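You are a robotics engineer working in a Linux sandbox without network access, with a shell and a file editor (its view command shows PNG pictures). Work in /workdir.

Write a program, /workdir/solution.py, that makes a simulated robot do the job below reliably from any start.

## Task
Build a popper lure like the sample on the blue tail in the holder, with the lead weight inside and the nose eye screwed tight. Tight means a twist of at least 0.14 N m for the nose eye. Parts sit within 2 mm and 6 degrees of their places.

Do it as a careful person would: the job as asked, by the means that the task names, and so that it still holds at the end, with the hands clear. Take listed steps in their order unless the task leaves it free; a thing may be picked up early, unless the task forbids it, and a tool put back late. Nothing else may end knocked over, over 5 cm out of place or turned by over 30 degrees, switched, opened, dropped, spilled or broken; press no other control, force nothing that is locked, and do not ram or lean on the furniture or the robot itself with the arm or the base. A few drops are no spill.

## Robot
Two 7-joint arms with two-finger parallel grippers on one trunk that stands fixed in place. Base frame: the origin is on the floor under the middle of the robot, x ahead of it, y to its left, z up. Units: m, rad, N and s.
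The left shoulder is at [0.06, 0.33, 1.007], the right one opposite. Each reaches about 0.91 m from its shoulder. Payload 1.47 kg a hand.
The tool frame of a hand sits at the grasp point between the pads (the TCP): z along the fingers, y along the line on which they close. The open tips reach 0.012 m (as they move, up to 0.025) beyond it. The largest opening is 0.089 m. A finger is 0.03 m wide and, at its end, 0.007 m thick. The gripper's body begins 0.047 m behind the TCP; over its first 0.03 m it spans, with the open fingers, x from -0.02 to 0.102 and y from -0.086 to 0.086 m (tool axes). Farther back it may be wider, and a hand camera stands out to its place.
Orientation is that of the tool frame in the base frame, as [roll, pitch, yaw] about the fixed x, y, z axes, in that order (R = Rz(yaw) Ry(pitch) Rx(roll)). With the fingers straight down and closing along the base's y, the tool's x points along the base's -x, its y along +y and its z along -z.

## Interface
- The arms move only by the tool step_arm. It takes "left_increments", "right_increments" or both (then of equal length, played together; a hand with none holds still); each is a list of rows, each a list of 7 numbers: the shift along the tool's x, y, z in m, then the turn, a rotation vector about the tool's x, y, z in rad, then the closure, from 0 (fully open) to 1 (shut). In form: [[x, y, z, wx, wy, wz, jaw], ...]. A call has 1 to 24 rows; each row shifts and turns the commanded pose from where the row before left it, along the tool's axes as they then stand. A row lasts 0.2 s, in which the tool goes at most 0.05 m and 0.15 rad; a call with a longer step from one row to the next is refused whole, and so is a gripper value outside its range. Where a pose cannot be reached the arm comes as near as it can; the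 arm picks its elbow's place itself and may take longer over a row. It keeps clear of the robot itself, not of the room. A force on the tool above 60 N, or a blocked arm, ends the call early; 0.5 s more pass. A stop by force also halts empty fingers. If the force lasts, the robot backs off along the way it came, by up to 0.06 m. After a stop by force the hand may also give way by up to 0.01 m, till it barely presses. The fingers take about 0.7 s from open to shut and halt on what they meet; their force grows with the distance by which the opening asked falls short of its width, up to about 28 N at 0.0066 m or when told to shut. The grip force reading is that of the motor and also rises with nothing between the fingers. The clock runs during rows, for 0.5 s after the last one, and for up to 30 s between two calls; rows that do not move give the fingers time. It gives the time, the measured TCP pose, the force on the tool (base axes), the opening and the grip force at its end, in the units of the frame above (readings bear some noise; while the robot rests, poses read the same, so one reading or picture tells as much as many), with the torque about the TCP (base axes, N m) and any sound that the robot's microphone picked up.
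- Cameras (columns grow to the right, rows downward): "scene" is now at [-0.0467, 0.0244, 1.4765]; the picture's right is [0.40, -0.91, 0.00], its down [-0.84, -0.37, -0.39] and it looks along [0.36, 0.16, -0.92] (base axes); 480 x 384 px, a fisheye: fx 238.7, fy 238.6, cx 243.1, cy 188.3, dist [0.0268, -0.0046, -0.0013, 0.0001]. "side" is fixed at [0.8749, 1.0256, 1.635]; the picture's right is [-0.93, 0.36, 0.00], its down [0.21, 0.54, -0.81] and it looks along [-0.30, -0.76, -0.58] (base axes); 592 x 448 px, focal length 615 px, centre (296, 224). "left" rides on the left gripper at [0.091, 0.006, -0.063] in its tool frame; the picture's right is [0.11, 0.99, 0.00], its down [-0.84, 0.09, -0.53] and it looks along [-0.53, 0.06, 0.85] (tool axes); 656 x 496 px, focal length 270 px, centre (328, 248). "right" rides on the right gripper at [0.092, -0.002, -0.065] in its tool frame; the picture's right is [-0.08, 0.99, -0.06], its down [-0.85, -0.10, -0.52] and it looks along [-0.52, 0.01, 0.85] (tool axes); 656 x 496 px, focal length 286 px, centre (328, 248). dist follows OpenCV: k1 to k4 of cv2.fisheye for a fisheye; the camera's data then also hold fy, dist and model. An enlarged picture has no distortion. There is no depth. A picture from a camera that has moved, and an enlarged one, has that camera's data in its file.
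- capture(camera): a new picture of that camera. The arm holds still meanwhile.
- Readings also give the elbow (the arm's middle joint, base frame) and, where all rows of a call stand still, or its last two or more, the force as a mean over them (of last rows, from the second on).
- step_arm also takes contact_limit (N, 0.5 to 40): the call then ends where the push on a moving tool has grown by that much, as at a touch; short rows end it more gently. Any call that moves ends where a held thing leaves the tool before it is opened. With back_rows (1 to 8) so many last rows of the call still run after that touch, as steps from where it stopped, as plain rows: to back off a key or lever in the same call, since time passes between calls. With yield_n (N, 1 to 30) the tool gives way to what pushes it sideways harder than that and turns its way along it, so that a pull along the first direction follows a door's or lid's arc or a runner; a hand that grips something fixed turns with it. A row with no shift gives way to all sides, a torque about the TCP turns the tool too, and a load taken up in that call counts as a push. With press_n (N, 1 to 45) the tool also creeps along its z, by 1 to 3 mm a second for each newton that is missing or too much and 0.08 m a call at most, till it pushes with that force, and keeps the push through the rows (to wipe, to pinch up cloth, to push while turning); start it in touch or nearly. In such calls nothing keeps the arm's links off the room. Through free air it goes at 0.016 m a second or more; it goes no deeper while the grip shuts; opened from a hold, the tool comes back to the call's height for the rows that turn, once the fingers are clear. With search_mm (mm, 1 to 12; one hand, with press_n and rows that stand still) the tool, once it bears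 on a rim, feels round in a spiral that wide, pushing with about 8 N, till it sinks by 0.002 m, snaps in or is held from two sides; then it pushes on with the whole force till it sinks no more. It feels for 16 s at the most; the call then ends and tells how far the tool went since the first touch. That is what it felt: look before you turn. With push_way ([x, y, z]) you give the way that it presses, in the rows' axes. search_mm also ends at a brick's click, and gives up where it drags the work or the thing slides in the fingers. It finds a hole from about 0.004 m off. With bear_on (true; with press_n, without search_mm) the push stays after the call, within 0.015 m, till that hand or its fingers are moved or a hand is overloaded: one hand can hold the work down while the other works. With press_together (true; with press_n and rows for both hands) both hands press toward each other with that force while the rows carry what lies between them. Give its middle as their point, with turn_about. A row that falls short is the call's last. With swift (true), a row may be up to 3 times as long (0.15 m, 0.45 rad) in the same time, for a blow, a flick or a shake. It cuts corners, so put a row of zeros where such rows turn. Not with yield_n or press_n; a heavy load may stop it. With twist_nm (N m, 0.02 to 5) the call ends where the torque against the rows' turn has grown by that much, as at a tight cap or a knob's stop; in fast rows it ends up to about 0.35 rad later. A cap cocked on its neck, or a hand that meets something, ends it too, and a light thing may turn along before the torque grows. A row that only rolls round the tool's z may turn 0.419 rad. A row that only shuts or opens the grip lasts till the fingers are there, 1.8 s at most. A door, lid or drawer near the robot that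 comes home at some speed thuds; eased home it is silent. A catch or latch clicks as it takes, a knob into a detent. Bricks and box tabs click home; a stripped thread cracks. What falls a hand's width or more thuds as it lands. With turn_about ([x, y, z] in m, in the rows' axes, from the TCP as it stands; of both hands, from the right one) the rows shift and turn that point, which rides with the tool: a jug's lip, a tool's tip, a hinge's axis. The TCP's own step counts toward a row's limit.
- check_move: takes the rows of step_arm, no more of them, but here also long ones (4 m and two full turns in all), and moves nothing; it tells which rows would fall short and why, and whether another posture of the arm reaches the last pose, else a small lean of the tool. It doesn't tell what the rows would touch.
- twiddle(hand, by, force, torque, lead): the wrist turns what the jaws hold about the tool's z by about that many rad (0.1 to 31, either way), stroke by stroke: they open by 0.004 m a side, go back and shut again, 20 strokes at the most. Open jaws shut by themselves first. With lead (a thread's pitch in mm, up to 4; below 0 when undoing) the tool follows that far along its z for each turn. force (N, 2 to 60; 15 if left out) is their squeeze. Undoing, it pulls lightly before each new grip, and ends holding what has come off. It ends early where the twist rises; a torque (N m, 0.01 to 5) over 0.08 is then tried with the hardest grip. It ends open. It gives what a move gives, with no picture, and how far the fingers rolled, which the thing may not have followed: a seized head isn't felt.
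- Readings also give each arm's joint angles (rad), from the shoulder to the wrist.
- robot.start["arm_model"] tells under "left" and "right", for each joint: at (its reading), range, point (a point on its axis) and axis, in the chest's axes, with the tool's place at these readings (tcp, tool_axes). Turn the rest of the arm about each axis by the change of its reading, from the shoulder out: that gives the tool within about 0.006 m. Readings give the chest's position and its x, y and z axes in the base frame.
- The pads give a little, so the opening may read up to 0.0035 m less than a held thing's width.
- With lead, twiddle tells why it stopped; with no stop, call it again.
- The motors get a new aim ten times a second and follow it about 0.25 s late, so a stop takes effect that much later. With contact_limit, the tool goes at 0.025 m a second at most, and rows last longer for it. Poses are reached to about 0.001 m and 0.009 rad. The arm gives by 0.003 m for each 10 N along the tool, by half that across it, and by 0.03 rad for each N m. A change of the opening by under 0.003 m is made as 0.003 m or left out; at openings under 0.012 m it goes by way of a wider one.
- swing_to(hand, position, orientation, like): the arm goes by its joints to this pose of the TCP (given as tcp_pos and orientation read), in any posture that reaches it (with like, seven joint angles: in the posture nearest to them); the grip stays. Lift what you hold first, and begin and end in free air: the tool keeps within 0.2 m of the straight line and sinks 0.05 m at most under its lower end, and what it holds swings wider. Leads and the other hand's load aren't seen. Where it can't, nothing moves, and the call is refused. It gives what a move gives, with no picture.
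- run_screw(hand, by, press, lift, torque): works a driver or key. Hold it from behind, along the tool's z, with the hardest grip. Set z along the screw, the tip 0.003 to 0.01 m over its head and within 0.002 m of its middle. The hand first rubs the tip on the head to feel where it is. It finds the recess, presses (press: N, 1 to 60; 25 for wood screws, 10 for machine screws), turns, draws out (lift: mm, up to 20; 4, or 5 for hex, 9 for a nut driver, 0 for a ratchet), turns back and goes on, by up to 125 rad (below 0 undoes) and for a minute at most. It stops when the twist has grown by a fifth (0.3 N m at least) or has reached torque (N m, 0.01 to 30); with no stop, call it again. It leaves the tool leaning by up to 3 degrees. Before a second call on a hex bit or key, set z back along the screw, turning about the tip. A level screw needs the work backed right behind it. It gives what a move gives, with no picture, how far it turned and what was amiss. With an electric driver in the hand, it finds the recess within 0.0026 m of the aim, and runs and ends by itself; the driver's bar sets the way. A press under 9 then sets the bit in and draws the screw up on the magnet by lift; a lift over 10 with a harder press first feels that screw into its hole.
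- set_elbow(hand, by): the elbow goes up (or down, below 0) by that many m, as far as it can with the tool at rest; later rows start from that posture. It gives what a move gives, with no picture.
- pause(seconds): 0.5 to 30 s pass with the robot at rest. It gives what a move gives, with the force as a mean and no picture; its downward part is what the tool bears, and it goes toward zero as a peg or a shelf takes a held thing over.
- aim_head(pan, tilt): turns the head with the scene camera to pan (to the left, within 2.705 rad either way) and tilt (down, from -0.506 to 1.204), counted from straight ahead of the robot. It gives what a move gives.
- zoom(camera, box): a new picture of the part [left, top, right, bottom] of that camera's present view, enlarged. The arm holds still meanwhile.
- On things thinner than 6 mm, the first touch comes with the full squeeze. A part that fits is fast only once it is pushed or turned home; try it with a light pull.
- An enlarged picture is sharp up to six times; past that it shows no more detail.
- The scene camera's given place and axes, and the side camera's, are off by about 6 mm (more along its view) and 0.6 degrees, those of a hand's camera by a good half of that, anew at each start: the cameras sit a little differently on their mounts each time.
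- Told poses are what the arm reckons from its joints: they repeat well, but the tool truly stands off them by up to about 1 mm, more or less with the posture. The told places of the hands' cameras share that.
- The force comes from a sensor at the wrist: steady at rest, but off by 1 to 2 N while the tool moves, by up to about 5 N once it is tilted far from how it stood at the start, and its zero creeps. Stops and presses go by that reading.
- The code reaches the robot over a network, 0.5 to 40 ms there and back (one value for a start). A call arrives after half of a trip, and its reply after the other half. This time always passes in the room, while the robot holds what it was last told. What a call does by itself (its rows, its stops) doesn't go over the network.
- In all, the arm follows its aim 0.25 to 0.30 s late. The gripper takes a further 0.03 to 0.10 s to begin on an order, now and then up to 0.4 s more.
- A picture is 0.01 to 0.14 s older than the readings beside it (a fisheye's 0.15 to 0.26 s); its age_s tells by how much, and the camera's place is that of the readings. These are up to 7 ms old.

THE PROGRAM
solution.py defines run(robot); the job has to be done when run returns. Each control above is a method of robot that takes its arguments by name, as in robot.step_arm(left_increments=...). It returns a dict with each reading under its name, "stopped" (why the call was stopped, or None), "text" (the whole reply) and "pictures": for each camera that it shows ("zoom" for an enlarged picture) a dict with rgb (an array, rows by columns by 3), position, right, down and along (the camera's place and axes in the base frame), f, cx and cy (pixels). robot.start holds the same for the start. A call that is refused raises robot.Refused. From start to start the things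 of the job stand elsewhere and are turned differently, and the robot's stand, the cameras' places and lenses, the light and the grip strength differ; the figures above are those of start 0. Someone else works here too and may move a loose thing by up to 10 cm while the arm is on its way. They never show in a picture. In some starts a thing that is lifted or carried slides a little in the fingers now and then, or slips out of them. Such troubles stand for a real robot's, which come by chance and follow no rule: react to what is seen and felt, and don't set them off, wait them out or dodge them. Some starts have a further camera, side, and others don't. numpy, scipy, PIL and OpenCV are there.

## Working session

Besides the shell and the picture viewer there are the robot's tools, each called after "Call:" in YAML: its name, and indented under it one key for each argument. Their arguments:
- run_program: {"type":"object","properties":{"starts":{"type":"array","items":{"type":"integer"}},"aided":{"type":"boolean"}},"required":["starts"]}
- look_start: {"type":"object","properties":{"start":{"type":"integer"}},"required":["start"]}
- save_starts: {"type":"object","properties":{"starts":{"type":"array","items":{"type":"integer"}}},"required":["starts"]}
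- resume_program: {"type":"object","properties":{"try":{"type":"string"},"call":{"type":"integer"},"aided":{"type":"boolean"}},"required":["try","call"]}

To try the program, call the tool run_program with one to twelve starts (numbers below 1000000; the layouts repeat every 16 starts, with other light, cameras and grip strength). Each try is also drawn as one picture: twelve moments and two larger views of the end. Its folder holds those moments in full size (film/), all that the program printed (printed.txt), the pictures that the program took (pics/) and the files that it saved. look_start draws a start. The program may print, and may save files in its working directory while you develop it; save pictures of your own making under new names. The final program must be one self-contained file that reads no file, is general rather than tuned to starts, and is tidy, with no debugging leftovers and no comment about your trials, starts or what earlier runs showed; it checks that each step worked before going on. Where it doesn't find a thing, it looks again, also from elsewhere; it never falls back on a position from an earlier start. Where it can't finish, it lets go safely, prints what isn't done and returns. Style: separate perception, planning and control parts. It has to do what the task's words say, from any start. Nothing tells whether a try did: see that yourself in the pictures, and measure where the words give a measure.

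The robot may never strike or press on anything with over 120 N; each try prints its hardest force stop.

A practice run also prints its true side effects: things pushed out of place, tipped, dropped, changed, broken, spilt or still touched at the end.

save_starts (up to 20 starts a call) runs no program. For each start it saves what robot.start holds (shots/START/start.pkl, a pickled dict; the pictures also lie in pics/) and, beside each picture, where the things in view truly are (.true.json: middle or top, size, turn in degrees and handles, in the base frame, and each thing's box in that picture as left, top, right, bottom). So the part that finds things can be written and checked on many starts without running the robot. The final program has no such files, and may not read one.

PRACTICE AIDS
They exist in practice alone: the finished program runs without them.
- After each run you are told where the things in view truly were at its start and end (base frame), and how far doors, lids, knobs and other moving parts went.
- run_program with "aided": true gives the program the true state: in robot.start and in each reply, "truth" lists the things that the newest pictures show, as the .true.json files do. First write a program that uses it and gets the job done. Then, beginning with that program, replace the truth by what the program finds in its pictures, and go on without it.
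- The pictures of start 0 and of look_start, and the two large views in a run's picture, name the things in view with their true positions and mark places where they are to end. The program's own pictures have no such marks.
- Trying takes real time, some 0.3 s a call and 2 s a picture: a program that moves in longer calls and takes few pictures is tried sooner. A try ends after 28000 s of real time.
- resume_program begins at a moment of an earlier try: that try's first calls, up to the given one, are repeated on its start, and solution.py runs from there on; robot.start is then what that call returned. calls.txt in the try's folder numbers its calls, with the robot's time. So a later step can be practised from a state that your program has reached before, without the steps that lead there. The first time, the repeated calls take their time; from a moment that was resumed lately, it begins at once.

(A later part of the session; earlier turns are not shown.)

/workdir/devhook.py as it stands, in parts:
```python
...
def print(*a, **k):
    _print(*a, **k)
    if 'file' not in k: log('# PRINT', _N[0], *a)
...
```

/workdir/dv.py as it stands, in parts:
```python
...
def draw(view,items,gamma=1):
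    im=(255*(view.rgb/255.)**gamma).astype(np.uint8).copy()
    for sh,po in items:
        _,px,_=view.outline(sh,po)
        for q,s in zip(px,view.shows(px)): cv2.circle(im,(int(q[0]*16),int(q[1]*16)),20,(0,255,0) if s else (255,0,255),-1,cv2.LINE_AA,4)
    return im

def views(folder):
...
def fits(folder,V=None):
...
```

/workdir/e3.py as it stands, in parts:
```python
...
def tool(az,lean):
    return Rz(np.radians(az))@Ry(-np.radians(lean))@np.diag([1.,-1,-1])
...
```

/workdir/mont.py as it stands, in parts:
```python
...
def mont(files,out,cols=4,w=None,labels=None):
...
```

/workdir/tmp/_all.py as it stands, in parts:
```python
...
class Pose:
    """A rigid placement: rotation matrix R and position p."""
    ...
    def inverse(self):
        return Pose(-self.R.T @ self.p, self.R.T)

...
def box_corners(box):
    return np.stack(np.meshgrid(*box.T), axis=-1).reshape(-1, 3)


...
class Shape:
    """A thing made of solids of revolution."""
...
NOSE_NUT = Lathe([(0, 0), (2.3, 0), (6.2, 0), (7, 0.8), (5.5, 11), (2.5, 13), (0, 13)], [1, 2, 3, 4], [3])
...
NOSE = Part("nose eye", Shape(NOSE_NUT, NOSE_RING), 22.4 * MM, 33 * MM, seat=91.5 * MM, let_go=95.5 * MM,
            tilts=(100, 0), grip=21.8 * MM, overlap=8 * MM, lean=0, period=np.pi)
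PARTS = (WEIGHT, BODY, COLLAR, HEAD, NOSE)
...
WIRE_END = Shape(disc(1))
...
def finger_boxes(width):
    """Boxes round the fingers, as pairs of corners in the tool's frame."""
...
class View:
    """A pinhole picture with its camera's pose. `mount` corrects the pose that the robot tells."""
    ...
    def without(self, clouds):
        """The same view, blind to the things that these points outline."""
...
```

View /workdir/runs/025_start154/film.png

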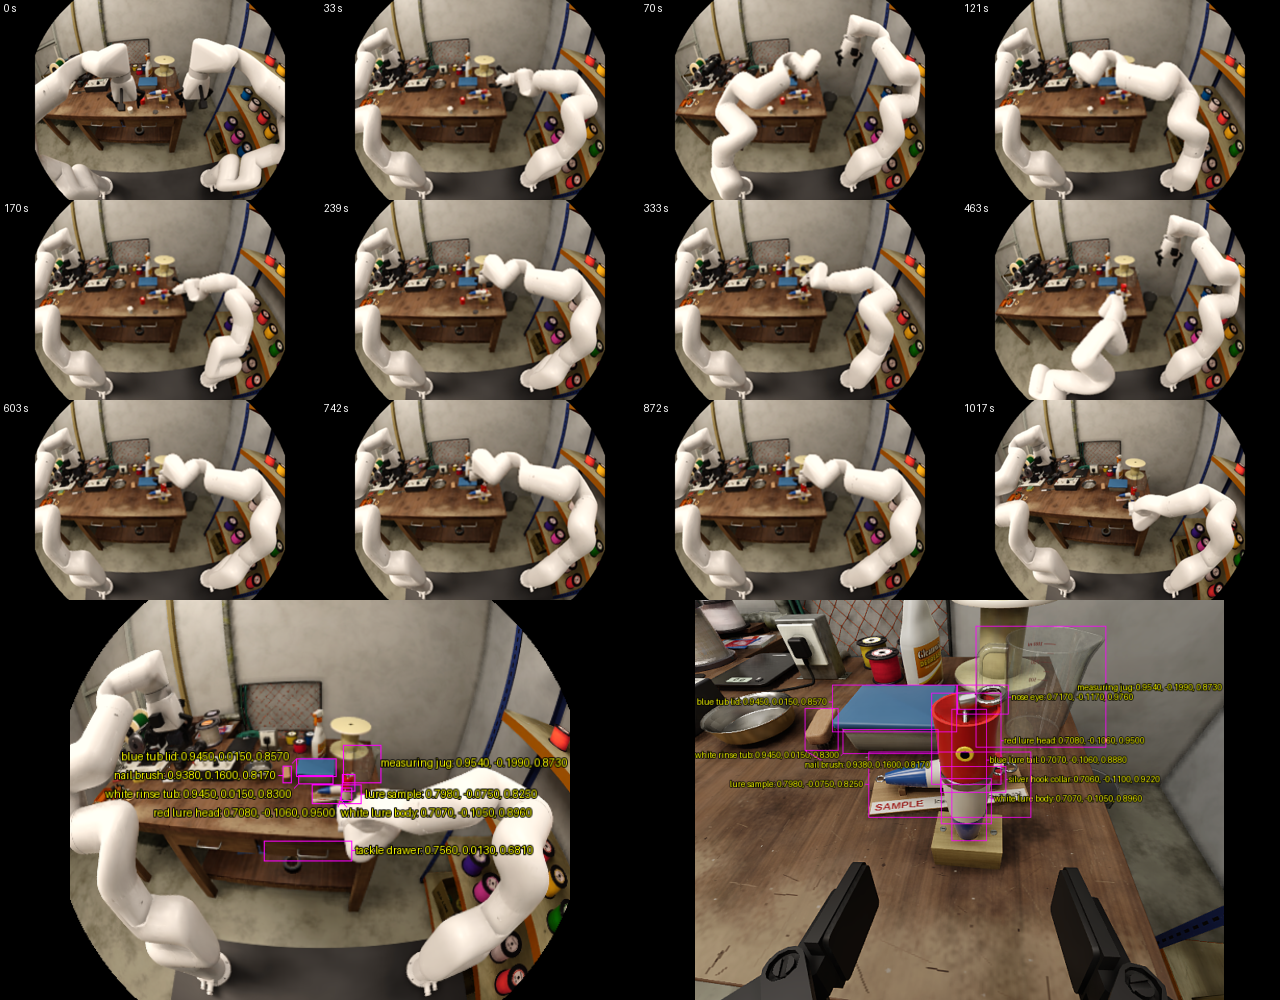

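```bash
cd /workdir && sed -n "700,845p" runs/025_start154/log.txt | grep -v "^   J" | grep -v " pause " | cut -c1-230
```

```text
325 t429.0 step_ l 10 rows [ 81.5 349.1 161.6 -16.3 -87.3 373.2]  -> p [ 589.6   69.5 1067.2] F [0.0, -0.3, 0.1] T [0.03, 0.0, 0.0] w88.9 g 0.1  
326 t430.0 swing l   -> p [ 588.8   69.  1068.1] F [-0.1, -0.5, 0.1] T [0.07, -0.02, 0.0] w88.9 g 0.1  
327 t432.5 step_ l 6 rows [  0.    0.  187.1   0.    0.    0. ]  -> p [588.9  68.2 881.7] F [0.0, -0.3, 0.3] T [0.04, -0.01, 0.0] w34.6 g 0.1  
329 zoom {'camera': 'left', 'box': [246, 190, 405, 310]}
# 329 find_resting v329 nose eye P([561.1  79.5 808.4] yaw68.6 tilt100.0) 0.008 => [0.400, P([563.9  83.6 808.4] yaw59.6 tilt100.0)] 0.1s
330 t434.6 step_ l 2 rows [  0.8  -0.2   0.    0.    0.  157.2]  -> p [589.1  68.7 881.6] F [0.2, -0.5, 0.4] T [0.06, 0.02, 0.0] w34.6 g 0.0  
331 t437.4 step_ l 11 rows [ 0.  0. 55.  0.  0.  0.] {'contact_limit': 4} -> p [589.6  68.3 826.9] F [0.2, -0.5, 0.4] T [0.06, 0.03, 0.0] w34.6 g 0.0  
# 331 lower => 0.000 0.0s
332 t438.5 step_ l 2 rows [0. 0. 0. 0. 0. 0.]  -> p [589.7  68.3 827. ] F [0.1, -0.4, 0.6] T [0.03, -0.01, 0.0] w22.4 g 28.3  
333 t442.5 step_ l 17 rows [   39.9   -93.2   -15.      4.      1.9 -1204.3]  -> p [628.7 168.3 841.9] F [-0.1, -0.5, 0.2] T [0.07, -0.02, 0.01] w22.4 g 27.3  
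334 t443.6 step_ l 3 rows [-0.1  0.  14.3  0.   0.   0. ] {'contact_limit': 4} -> p [628.  168.5 827.3] F [0.0, -0.2, 0.0] T [0.03, -0.02, 0.0] w22.4 g 28.0  
# 334 lower => 0.000 0.0s
335 t444.7 step_ l 2 rows [0. 0. 0. 0. 0. 0.]  -> p [628.3 168.4 827.6] F [0.1, -0.2, 0.2] T [0.02, 0.01, 0.0] w33.8 g 0.1  
# 335 transfer  nose eye => T(L P([628.  168.4 826.2] yaw38.6 tilt180.0) -> P([ 684.8 -103.5  995.3] yaw176.1 tilt80.0) wire=True) 0.5s
336 t446.9 step_ l 6 rows [   0.4   -0.4 -216.4    0.     0.     0. ]  -> p [ 628.5  168.8 1043.4] F [0.1, -0.2, -0.3] T [0.03, 0.0, 0.01] w33.8 g 0.0  
337 t448.4 step_ l 1 rows [  0.1   0.  -24.9  -1.6   0.    0. ]  -> p [ 628.7  169.  1067.5] F [-0.1, -0.3, 0.1] T [0.04, -0.02, 0.0] w33.8 g 0.1  
338 t449.2 step_ l 1 rows [-0.5 -0.1  0.   0.  -2.  -0.1]  -> p [ 628.7  168.9 1067.7] F [0.0, -0.4, 0.4] T [0.06, 0.0, 0.0] w33.8 g 0.0  
339 t450.9 step_ l 6 rows [  0.    0.1 187.1   0.    0.    0. ]  -> p [628.4 168.3 880.9] F [-0.1, -0.3, 0.1] T [0.04, -0.02, 0.01] w33.8 g 0.0  
341 zoom {'camera': 'left', 'box': [246, 190, 405, 311]}
# 341 find_resting v341 nose eye P([605.  150.1 808.4] yaw128.6 tilt100.0) 0.008 => [0.558, P([601.5 151.5 808.4] yaw117.7 tilt100.0)] 0.1s
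342 t453.0 step_ l 2 rows [ -2.2   2.3   0.    0.    0.  190.4]  -> p [627.9 165.1 880.5] F [0.2, -0.5, 0.2] T [0.06, 0.02, 0.0] w33.8 g 0.2  
343 t456.5 step_ l 11 rows [ 0.  0. 55.  0.  0.  0.] {'contact_limit': 4} -> p [628.2 165.6 826.7] F [-0.3, -0.3, 0.3] T [0.04, -0.04, 0.0] w33.8 g 0.1  
# 343 lower => 0.000 0.0s
344 t457.6 step_ l 2 rows [0. 0. 0. 0. 0. 0.]  -> p [627.8 164.8 826.4] F [0.0, -0.1, 0.2] T [0.01, 0.0, 0.0] w22.4 g 27.5  
345 t463.2 step_ l 24 rows [  19.3  192.7  -72.2 -223.2 1269.2  299.2]  -> p [654.3 -29.2 912.4] F [0.7, -2.2, 0.0] T [0.07, 0.05, 0.34] w22.4 g 27.9  
346 t466.7 step_ l 15 rows [ 105.5   73.    -9.  -148.8  476.     5.5]  -> p [ 663.4 -102.8 1018.7] F [0.5, -2.1, 0.4] T [-0.06, 0.06, 0.38] w22.4 g 27.9  
348 zoom {'camera': 'left', 'box': [228, 258, 428, 408]}
# 348 find_held v348 nose eye P([ 686.2 -103.9  992.8] yaw86.1 tilt0.1) [ -65.1 -997.9    6.9] => [0.521, P([ 686.2 -104.   992.8] yaw88.5 tilt0.8)] 0.5s
349 zoom {'camera': 'left', 'box': [266, 321, 375, 404]}
# 349 find_tip v349 [ 707.4 -105.   973.9] => [1.000, [ 706.6 -105.7  973.9]] 0.0s
350 t469.5 step_ l 3 rows [ -8.8  -1.7  19.9 -38.8 -15.5  -8.3]  -> p [ 684.7 -102.9 1013.2] F [0.1, -2.1, 0.5] T [-0.06, 0.08, 0.39] w22.4 g 27.8  
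351 t471.4 step_ l 7 rows [-16.3  -0.1  -2.6   0.    0.    0. ] {'contact_limit': 3} -> p [ 685.  -102.6  996.2] F [0.4, -2.1, 0.5] T [-0.05, 0.06, 0.38] w22.4 g 28.8  
# 351 lower => 0.000 0.0s
352 t472.6 step_ l 2 rows [0. 0. 0. 0. 0. 0.]  -> p [ 685.  -102.6  996.2] F [0.3, -2.0, 0.3] T [-0.05, 0.03, 0.37] w33.8 g 0.1  
353 t473.7 step_ l 3 rows [108.6   0.6  17.4   0.    0.    0. ]  -> p [ 684.7 -102.9 1105.5] F [0.3, -2.2, -0.3] T [-0.07, -0.04, 0.39] w33.8 g 0.0  
354 t475.8 step_ l 8 rows [   -4.2    -9.6   -12.3     2.4 -1119.2     5.6]  -> p [ 671.9  -92.4 1106.3] F [0.8, -0.8, 0.0] T [0.09, 0.09, 0.05] w33.8 g 0.0  
355 t477.0 step_ l 3 rows [-80.5  18.3 -16.6  60.9   0.  -87.1]  -> p [ 595.9 -103.5 1074.1] F [0.7, -0.9, -0.4] T [0.11, 0.05, 0.09] w33.8 g 0.1  
356 t478.1 swing l   -> p [ 595.1 -105.3 1073.9] F [0.5, -1.1, 0.1] T [0.1, 0.08, 0.09] w33.8 g 0.1  
357 t480.4 step_ l 8 rows [-124.9    0.    48.4    0.   645.8    0. ]  -> p [ 595.4 -104.9  937.8] F [0.4, -2.0, -0.4] T [0.08, -0.02, 0.32] w88.9 g 0.0  
359 zoom {'camera': 'left', 'box': [238, 0, 447, 158]}
# 359 find_threaded v359 nose eye P([ 707.4 -105.   965.4] yaw-93.9 tilt0.0) => [0.294, P([ 707.4 -104.2  965.4] yaw-3.6 tilt0.1)] 0.3s
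360 t482.9 step_ l 3 rows [109.9   0.  -35.7   0.    0.    0. ]  -> p [ 595.4 -105.1 1053. ] F [0.6, -2.1, -0.2] T [0.08, 0.02, 0.32] w88.9 g 0.2  
361 t484.4 step_ l 5 rows [  16.5    0.   -10.7    0.  -645.8    0. ]  -> p [ 594.2 -106.  1072.9] F [0.3, -1.8, -0.1] T [0.19, -0.01, 0.13] w88.9 g 0.1  
362 t485.3 step_ l 1 rows [11.9  0.   8.3  0.   0.   0. ]  -> p [ 609.7 -104.9 1073.9] F [0.2, -1.3, -0.3] T [0.15, 0.0, 0.1] w88.9 g 0.1  
363 t487.9 step_ l 10 rows [-126.4    0.    25.8    0.   785.4    0. ]  -> p [ 609.5 -105.   943.6] F [0.4, -2.1, 0.2] T [0.04, 0.03, 0.35] w88.9 g 0.2  
365 zoom {'camera': 'left', 'box': [241, 20, 434, 166]}
# 365 find_threaded v365 nose eye P([ 707.4 -105.   965.4] yaw-93.9 tilt0.0) => [0.358, P([ 707.4 -104.   972.5] yaw-3.2 tilt0.0)] 0.3s
366 t490.6 step_ l 4 rows [120.1   0.  -21.2   0.    0.    0. ]  -> p [ 609.9 -105.3 1064.7] F [0.8, -2.3, -0.1] T [0.06, 0.01, 0.38] w88.9 g 0.0  
367 t492.5 step_ l 6 rows [   6.8    0.    -3.7    0.  -785.4    0. ]  -> p [ 610.  -105.2 1073.6] F [0.5, -1.4, -0.1] T [0.16, 0.04, 0.12] w88.9 g 0.1  
368 t495.9 step_ l 14 rows [   8.9 -535.2 -159.5    0.  -523.6    0. ]  -> p [ 560.3  429.7 1226.6] F [0.4, -0.7, 0.6] T [0.09, 0.05, 0.0] w88.9 g 0.1  
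369 t497.1 swing l   -> p [ 560.1  430.3 1227.2] F [0.0, -0.5, 0.2] T [0.08, 0.0, 0.01] w88.9 g 0.0  
370 t500.4 step_ r 10 rows [  160.2  -111.6   220.6   394.5   523.  -1083.9]  -> p [ 705.9 -108.7 1072.8] F [0.2, 0.1, 0.1] T [0.01, 0.02, 0.03] w88.9 g 0.0  
371 t501.4 swing r   -> p [ 705.8 -108.8 1072.7] F [0.2, 0.3, 0.1] T [-0.02, 0.01, 0.02] w88.9 g 0.1  
372 t503.4 step_ r 1 rows [-2.3  0.   3.3  0.  17.5  0. ]  -> p [ 705.7 -108.4 1068. ] F [0.0, 0.4, 0.2] T [-0.05, -0.01, 0.0] w33.8 g 0.0  
373 t505.8 step_ r 9 rows [ -14.5   -3.7   20.4 -718.2   -0.1  988.4]  -> p [ 704.1 -105.9 1043.3] F [0.2, 0.0, 0.5] T [0.01, 0.06, -0.02] w33.8 g 0.1  
374 t507.5 step_ r 6 rows [-17.7   0.   24.3   0.    0.    0. ] {'contact_limit': 4} -> p [ 704.  -105.9 1012.6] F [0.1, 0.0, 0.2] T [0.01, 0.03, -0.01] w33.8 g 0.0  
# 374 lower => 0.000 0.0s
375 t508.8 step_ r 2 rows [0. 0. 0. 0. 0. 0.]  -> p [ 704.  -106.  1013.6] F [0.0, 0.0, 0.3] T [0.02, 0.02, -0.02] w0.0 g 21.9  
# PRINT 375 Setback with the nose eye: the fingers missed its ring.
376 t510.2 step_ r 2 rows [0. 0. 0. 0. 0. 0.]  -> p [ 704.  -106.  1013.5] F [0.2, 0.0, 0.3] T [0.02, 0.04, -0.01] w33.8 g 0.0  
377 t511.1 step_ r 1 rows [ 20.    0.  -27.6   0.    0.    0. ]  -> p [ 704.5 -105.5 1048.2] F [0.4, 0.2, 0.4] T [0.0, 0.07, -0.04] w33.8 g 0.1  
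378 t511.9 step_ r 1 rows [ 14.7   0.  -20.2   0.  -17.4   0. ]  -> p [ 704.  -105.6 1072.5] F [0.2, -0.1, 0.1] T [0.03, 0.04, -0.01] w33.8 g 0.1  
379 t513.1 step_ r 3 rows [-89.3   4.2 -62.6  31.8   0.  -45.3]  -> p [ 594.6 -105.4 1071.7] F [0.2, 0.1, 0.2] T [0.02, 0.03, 0.0] w33.8 g 0.0  
380 t514.4 swing r   -> p [ 595.  -105.6 1072.1] F [0.3, 0.3, 0.0] T [-0.03, 0.04, -0.04] w33.8 g 0.1  
381 t516.5 step_ r 8 rows [-124.9    0.    48.4    0.   645.8    0. ]  -> p [ 594.9 -105.2  936.9] F [0.2, 0.6, 0.4] T [0.01, 0.07, -0.1] w88.9 g 0.2  
383 zoom {'camera': 'right', 'box': [251, 45, 418, 172]}
# 383 find_threaded v383 nose eye P([ 707.3 -105.8  964.7] yaw-93.9 tilt0.0) => [0.281, P([ 707.2 -103.1  977.2] yaw5.2 tilt0.2)] 0.3s
384 t519.0 step_ r 3 rows [109.9   0.  -35.7   0.    0.    0. ]  -> p [ 594.7 -106.  1052.8] F [0.3, 0.2, 0.4] T [0.03, 0.04, -0.06] w88.9 g 0.1  
385 t520.5 step_ r 5 rows [  16.5    0.   -10.7    0.  -645.8    0. ]  -> p [ 595.2 -105.8 1072.4] F [0.3, 0.2, 0.3] T [0.0, 0.05, -0.03] w88.9 g 0.0  
386 t521.8 step_ r 3 rows [   1.9  -38.7    1.3 -200.2    0.   285.9]  -> p [ 601.4  -67.  1072.7] F [0.4, -0.1, 0.0] T [0.02, 0.05, -0.02] w88.9 g 0.1  
387 t524.1 step_ r 8 rows [-124.9    0.    48.4    0.   645.8    0. ]  -> p [602.3 -67.1 936.8] F [0.4, 0.2, 0.6] T [0.05, 0.09, -0.08] w88.9 g 0.1  
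389 zoom {'camera': 'right', 'box': [251, 45, 419, 172]}
# 389 find_threaded v389 nose eye P([ 707.3 -105.8  964.7] yaw-93.9 tilt0.0) => [0.243, P([ 707.8 -104.3  965.7] yaw-19.0 tilt0.3)] 0.2s
390 t526.5 step_ r 3 rows [109.8   0.  -35.7   0.    0.    0. ]  -> p [ 601.9  -67.1 1052.3] F [0.3, 0.1, 0.7] T [0.06, 0.09, -0.07] w88.9 g 0.0  
391 t528.2 step_ r 5 rows [  16.6    0.   -10.6    0.  -645.8    0. ]  -> p [ 601.6  -67.1 1073. ] F [0.2, 0.2, 0.4] T [0.0, 0.06, -0.04] w88.9 g 0.0  
392 t529.3 step_ r 3 rows [   1.8  -38.8    1.2 -200.2    0.   286. ]  -> p [ 621.   -32.9 1073.1] F [-0.1, 0.0, 0.4] T [0.04, 0.02, -0.02] w88.9 g 0.0  
393 t531.5 step_ r 8 rows [-124.9    0.    48.4    0.   645.8    0. ]  -> p [621.8 -33.3 937.3] F [0.4, -0.1, 0.1] T [0.04, 0.03, -0.08] w88.9 g 0.1  
395 zoom {'camera': 'right', 'box': [252, 45, 419, 172]}
# 395 find_threaded v395 nose eye P([ 707.3 -105.8  964.7] yaw-93.9 tilt0.0) => [0.335, P([ 705.5 -108.2  963.1] yaw16.1 tilt0.1)] 0.2s
# PRINT 395 Setback with the nose eye: it is not to be seen.
396 t533.9 step_ r 3 rows [109.8   0.  -35.7   0.    0.    0. ]  -> p [ 621.   -33.8 1051.8] F [0.5, 0.1, -0.1] T [0.02, 0.01, -0.11] w88.9 g 0.2  
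397 t535.6 step_ r 5 rows [  16.6    0.   -10.6    0.  -645.8    0. ]  -> p [ 621.5  -33.  1072.2] F [0.1, 0.4, 0.2] T [-0.02, 0.02, -0.06] w88.9 g 0.0  
```

```bash
cd /workdir && cat dv.py mont.py
```

```text
import glob,pickle,sys,time
_src=''.join(open(f).read() for f in sorted(glob.glob('/workdir/src/p*.py')))
open('/workdir/tmp/_all.py','w').write(_src)
exec(compile(_src,'/workdir/tmp/_all.py','exec'))
from mont import mont
np.set_printoptions(precision=2,suppress=True,linewidth=200)
def draw(view,items,gamma=1):
    im=(255*(view.rgb/255.)**gamma).astype(np.uint8).copy()
    for sh,po in items:
        _,px,_=view.outline(sh,po)
        for q,s in zip(px,view.shows(px)): cv2.circle(im,(int(q[0]*16),int(q[1]*16)),20,(0,255,0) if s else (255,0,255),-1,cv2.LINE_AA,4)
    return im

def views(folder):
    out={}
    with open(folder+'/views.pkl','rb') as f:
        while True:
            try:n,side,pic,m,po,w=pickle.load(f)
            except EOFError: break
            pic['rgb']=cv2.imdecode(pic['rgb'],1);po=Pose(**po)
            v=View(pic,Pose(**m)).without([po(box_corners(b)) for b in finger_boxes(w)]);v.n=n;v.side=side;v.tool=po;v.width=w;v.pic=pic;out[n]=v
    return out


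def fits(folder,V=None):
    V=V or views(folder);out=[]
    with open(folder+'/fits.pkl','rb') as f:
        while True:
            try:name,a=pickle.load(f)
            except EOFError: break
            out.append((name,[V[x] if k=='view' else Pose(**x) if k=='pose' else PARTS[x] if k=='part' else x for k,x in a]))
    return out
import sys
from PIL import Image, ImageDraw
def mont(files,out,cols=4,w=None,labels=None):
    ims=[Image.open(f).convert('RGB') if isinstance(f,str) else Image.fromarray(f) for f in files]
    if w: ims=[i.resize((w,int(i.height*w/i.width)),Image.LANCZOS) for i in ims]
    W=max(i.width for i in ims);H=max(i.height for i in ims)
    rows=(len(ims)+cols-1)//cols
    M=Image.new('RGB',(W*cols,H*rows))
    for k,i in enumerate(ims):
        M.paste(i,((k%cols)*W,(k//cols)*H))
        l=labels[k] if labels else (files[k][-28:] if isinstance(files[k],str) else str(k))
        ImageDraw.Draw(M).text(((k%cols)*W+3,(k//cols)*H+3),str(l),fill=(255,255,0))
    M.save(out)
if __name__=='__main__':
    mont(sys.argv[4:],sys.argv[1],int(sys.argv[2]),int(sys.argv[3]) or None)
```

```bash
cd /workdir && cat > tmp/a1.py <<'EOF'
from dv import *
f='runs/025_start154';V=views(f);ims=[];lab=[]
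for name,a in fits(f,V):
    if a[0].n in (329,341,348,349,359,365):
        r=globals()[name](*a)
        sh=NOSE.shape if name!='find_tip' else WIRE_END
        po=r[1] if name!='find_tip' else Pose(r[1])
        ims.append(draw(a[0],[(sh,po)],.8));lab.append('%d %s %.2f'%(a[0].n,name,r[0]))
mont(ims,'tmp/m.png',3,None,lab)
EOF
PYTHONPATH=$PYTHONPATH:. OMP_NUM_THREADS=1 python3 tmp/a1.py
```

```text
(no output)
```

View /workdir/tmp/m.png

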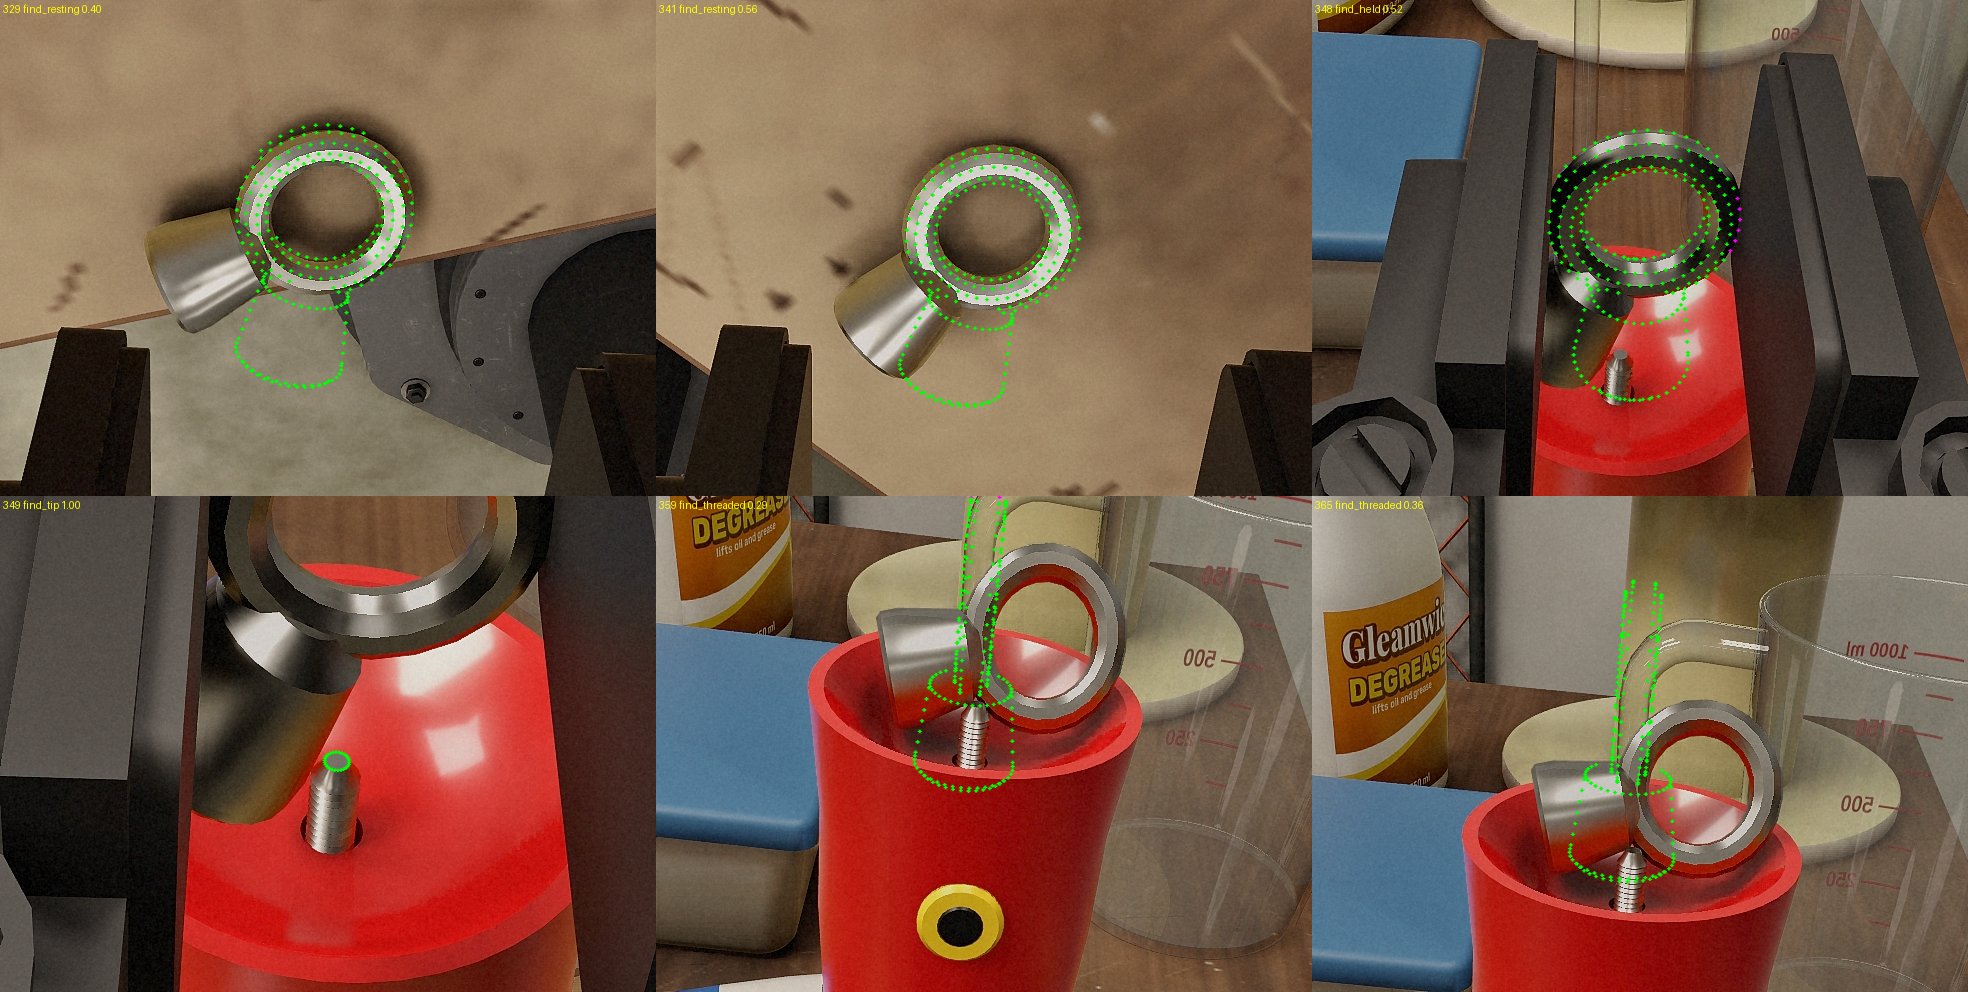

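```bash
cd /workdir && grep -n "^# 3[012][0-9] " runs/025_start154/log.txt | cut -c1-220; cat > tmp/a1.py <<'EOF'
from dv import *
f='runs/025_start154';V=views(f);ims=[];lab=[]
for name,a in fits(f,V):
    if 300<a[0].n<325 and name=='identify':
        r=globals()[name](*a)
        ims.append(draw(a[0],[(NOSE.shape,r[1])],.8));lab.append('%d %s %.2f'%(a[0].n,name,r[0]))
mont(ims[-3:],'tmp/m.png',3,None,lab)
EOF
PYTHONPATH=$PYTHONPATH:. OMP_NUM_THREADS=1 python3 tmp/a1.py
```

```text
640:# 305 find_sample v305 P([ 707.3 -105.8  873.2] yaw-93.9 tilt0.0) => P([801.4 -46.6 830.8] yaw7.5 tilt90.0) 0.5s
646:# 310 find_resting v310 nose eye P([576.4  89.8 807.7] yaw0.0 tilt100.0) 0.014 6.283 => [0.490, P([560.4  77.4 807.7] yaw74.3 tilt100.0)] 0.3s
647:# 310 find_resting v310 nose eye P([577.5  74.6 800.2] yaw0.0 tilt0.0) 0.014 6.283 => [0.355, P([566.9  84.4 800.2] yaw63.7 tilt0.0)] 0.2s
648:# 310 identify v310 nose eye [576.4  73.6 804.9] 0.800 => [0.490, P([560.4  77.4 807.7] yaw74.3 tilt100.0)] 0.5s
650:# 311 find_resting v311 nose eye P([884.2 -62.5 807.7] yaw0.0 tilt100.0) 0.014 6.283 => [0.220, P([895.3 -67.1 807.7] yaw-46.0 tilt100.0)] 0.3s
651:# 311 find_resting v311 nose eye P([876.5 -73.4 800.2] yaw0.0 tilt0.0) 0.014 6.283 => [0.126, P([890.9 -83.6 800.2] yaw-29.8 tilt0.0)] 0.2s
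652:# 311 identify v311 nose eye [884.2 -78.7 804.9] 0.800 => [0.220, P([895.3 -67.1 807.7] yaw-46.0 tilt100.0)] 0.6s
654:# 312 find_resting v312 nose eye P([578.9  -6.1 807.7] yaw0.0 tilt100.0) 0.014 6.283 => [0.232, P([562.8 -21.3 807.7] yaw90.3 tilt100.0)] 0.3s
655:# 312 find_resting v312 nose eye P([579.9 -18.6 800.2] yaw0.0 tilt0.0) 0.014 6.283 => [0.187, P([569.  -18.1 800.2] yaw69.2 tilt0.0)] 0.2s
656:# 312 identify v312 nose eye [578.9 -22.4 804.9] 0.800 => [0.232, P([562.8 -21.3 807.7] yaw90.3 tilt100.0)] 0.5s
658:# 313 find_resting v313 nose eye P([583.2 399.3 807.7] yaw0.0 tilt100.0) 0.014 6.283 => [0.171, P([597.4 397.1 807.7] yaw-20.6 tilt100.0)] 0.3s
659:# 313 find_resting v313 nose eye P([584.2 375.1 800.2] yaw0.0 tilt0.0) 0.014 6.283 => [0.480, P([584.1 376.8 800.2] yaw96.3 tilt0.0)] 0.2s
660:# 313 identify v313 nose eye [584.2 375.1 816.7] 0.800 => [0.432, P([584.1 376.8 800.2] yaw96.3 tilt0.0)] 0.5s
662:# 314 find_resting v314 nose eye P([559.6  30.5 807.7] yaw0.0 tilt100.0) 0.014 6.283 => [0.257, P([579.5 -14.7 807.7] yaw-142.5 tilt100.0)] 0.3s
663:# 314 find_resting v314 nose eye P([561.2  16.9 800.2] yaw0.0 tilt0.0) 0.014 6.283 => [0.420, P([561.5  16.9 800.2] yaw-94.9 tilt0.0)] 0.2s
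664:# 314 identify v314 nose eye [561.2  16.9 816.7] 0.800 => [0.378, P([561.5  16.9 800.2] yaw-94.9 tilt0.0)] 0.6s
666:# 315 find_resting v315 nose eye P([568.  100.6 807.7] yaw0.0 tilt100.0) 0.014 6.283 => [0.502, P([561.1  79.5 807.7] yaw68.5 tilt100.0)] 0.3s
667:# 315 find_resting v315 nose eye P([569.4  85.  800.2] yaw0.0 tilt0.0) 0.014 6.283 => [0.376, P([567.   84.5 800.2] yaw64.6 tilt0.0)] 0.2s
668:# 315 identify v315 nose eye [569.4  85.  816.7] 0.800 => [0.502, P([561.1  79.5 807.7] yaw68.5 tilt100.0)] 0.5s
670:# 316 find_resting v316 nose eye P([576.4  89.8 807.7] yaw0.0 tilt100.0) 0.014 6.283 => [0.476, P([560.4  77.4 807.7] yaw74.2 tilt100.0)] 0.3s
671:# 316 find_resting v316 nose eye P([577.5  74.5 800.2] yaw0.0 tilt0.0) 0.014 6.283 => [0.358, P([567.   84.5 800.2] yaw63.8 tilt0.0)] 0.2s
672:# 316 identify v316 nose eye [576.4  73.6 804.9] 0.800 => [0.476, P([560.4  77.4 807.7] yaw74.2 tilt100.0)] 0.5s
674:# 317 find_resting v317 nose eye P([884.2 -62.5 807.7] yaw0.0 tilt100.0) 0.014 6.283 => [0.210, P([895.3 -67.1 807.7] yaw-46.0 tilt100.0)] 0.3s
675:# 317 find_resting v317 nose eye P([876.5 -73.4 800.2] yaw0.0 tilt0.0) 0.014 6.283 => [0.115, P([891.1 -83.4 800.2] yaw149.6 tilt0.0)] 0.2s
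676:# 317 identify v317 nose eye [884.2 -78.7 804.9] 0.800 => [0.210, P([895.3 -67.1 807.7] yaw-46.0 tilt100.0)] 0.5s
678:# 318 find_resting v318 nose eye P([578.9  -6.1 807.7] yaw0.0 tilt100.0) 0.014 6.283 => [0.236, P([562.8 -21.2 807.7] yaw90.6 tilt100.0)] 0.3s
679:# 318 find_resting v318 nose eye P([579.9 -18.6 800.2] yaw0.0 tilt0.0) 0.014 6.283 => [0.190, P([568.9 -18.4 800.2] yaw68.9 tilt0.0)] 0.2s
680:# 318 identify v318 nose eye [578.9 -22.4 804.9] 0.800 => [0.236, P([562.8 -21.2 807.7] yaw90.6 tilt100.0)] 0.6s
682:# 319 find_resting v319 nose eye P([583.2 399.3 807.7] yaw0.0 tilt100.0) 0.014 6.283 => [0.172, P([597.4 397.  807.7] yaw-20.5 tilt100.0)] 0.3s
683:# 319 find_resting v319 nose eye P([584.2 375.1 800.2] yaw0.0 tilt0.0) 0.014 6.283 => [0.482, P([583.8 375.7 800.2] yaw96.6 tilt0.0)] 0.3s
684:# 319 identify v319 nose eye [584.2 375.1 816.7] 0.800 => [0.433, P([583.8 375.7 800.2] yaw96.6 tilt0.0)] 0.6s
686:# 320 find_resting v320 nose eye P([559.6  30.5 807.7] yaw0.0 tilt100.0) 0.014 6.283 => [0.221, P([580.2 -14.2 807.7] yaw-143.5 tilt100.0)] 0.3s
687:# 320 find_resting v320 nose eye P([561.2  16.9 800.2] yaw0.0 tilt0.0) 0.014 6.283 => [0.416, P([561.5  16.5 800.2] yaw-94.5 tilt0.0)] 0.2s
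688:# 320 identify v320 nose eye [561.2  16.9 816.7] 0.800 => [0.374, P([561.5  16.5 800.2] yaw-94.5 tilt0.0)] 0.6s
690:# 321 find_resting v321 nose eye P([568.  100.6 807.7] yaw0.0 tilt100.0) 0.014 6.283 => [0.500, P([561.1  79.5 807.7] yaw68.6 tilt100.0)] 0.3s
691:# 321 find_resting v321 nose eye P([569.4  85.  800.2] yaw0.0 tilt0.0) 0.014 6.283 => [0.379, P([567.   84.6 800.2] yaw-116.0 tilt0.0)] 0.2s
692:# 321 identify v321 nose eye [569.4  85.  816.7] 0.800 => [0.500, P([561.1  79.5 807.7] yaw68.6 tilt100.0)] 0.6s
693:# 321 transfer  nose eye => T(L P([588.5  68.8 825.5] yaw-21.4 tilt180.0) -> P([628.  168.4 825.5] yaw38.6 tilt180.0) wire=False) 3.9s
708:# 329 find_resting v329 nose eye P([561.1  79.5 808.4] yaw68.6 tilt100.0) 0.008 => [0.400, P([563.9  83.6 808.4] yaw59.6 tilt100.0)] 0.1s
```

View /workdir/tmp/m.png

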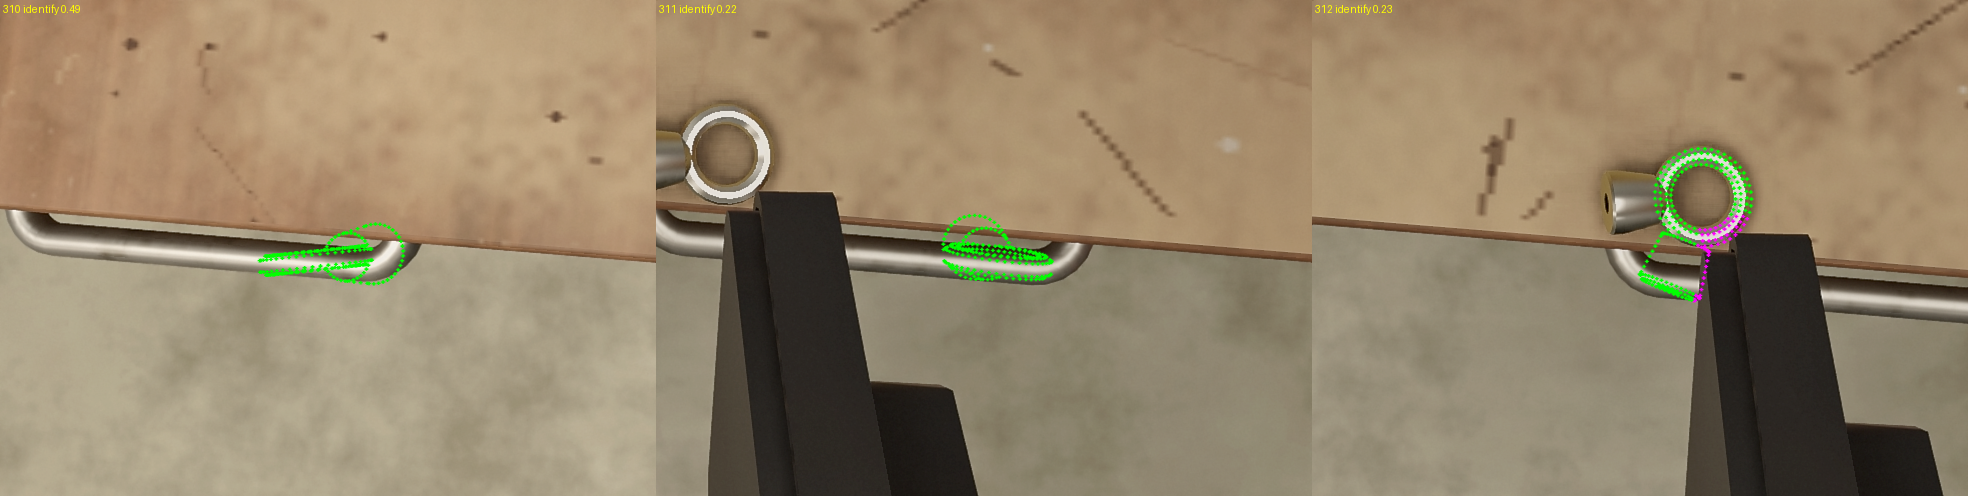

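```bash
cd /workdir && ls -d runs/02[1-5]* | tr '\n' ' '; cat > tmp/a2.py <<'EOF'
from dv import *
import glob,os
NUT=Shape(NOSE_NUT)
out=[]
for f in sorted(glob.glob('runs/02[1235]_start*')):
    if not os.path.exists(f+'/fits.pkl'):continue
    V=views(f)
    for name,a in fits(f,V):
        if len(a)>1 and isinstance(a[1],Part) and ((name=='find_resting' and len(a)==4) or name in('find_held','find_threaded')):
            v=a[0];pic=dict(v.pic);pic['rgb']=cv2.imencode('.png',pic['rgb'])[1]
            out.append((f[5:],name,v.n,pic,(v.told.inverse()*v.camera).__dict__,v.tool.__dict__,v.width,PARTS.index(a[1]),a[2].__dict__,a[3:]))
pickle.dump(out,open('tmp/close.pkl','wb'));print(len(out))
EOF
cat >> dv.py <<'EOF'

def close(name=None,part=None):
    for f,nm,n,pic,m,po,w,k,pose,rest in pickle.load(open('/workdir/tmp/close.pkl','rb')):
        if name in(None,nm) and part in(None,PARTS[k]):
            pic=dict(pic);pic['rgb']=cv2.imdecode(pic['rgb'],1);po=Pose(**po)
            v=View(pic,Pose(**m)).without([po(box_corners(b)) for b in finger_boxes(w)]);v.n=n;v.tool=po;v.tag='%s:%d'%(f.replace('_start','/'),n)
            yield v,PARTS[k],Pose(**pose),*rest
EOF
PYTHONPATH=$PYTHONPATH:. OMP_NUM_THREADS=1 timeout 570 python3 tmp/a2.py
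```

```text
runs/021_start138 runs/022_start138 runs/023_start144 runs/023_start145 runs/023_start146 runs/023_start147 runs/023_start148 runs/023_start149 runs/023_start150 runs/023_start151 runs/023_start152 runs/023_start157 runs/024_start148 runs/025_start153 runs/025_start154 runs/025_start155 runs/025_start156 runs/025_start158 runs/025_start159 runs/025_start160 runs/025_start161 runs/025_start162 runs/025_start163 runs/025_start164 runs/025_start166 505
```

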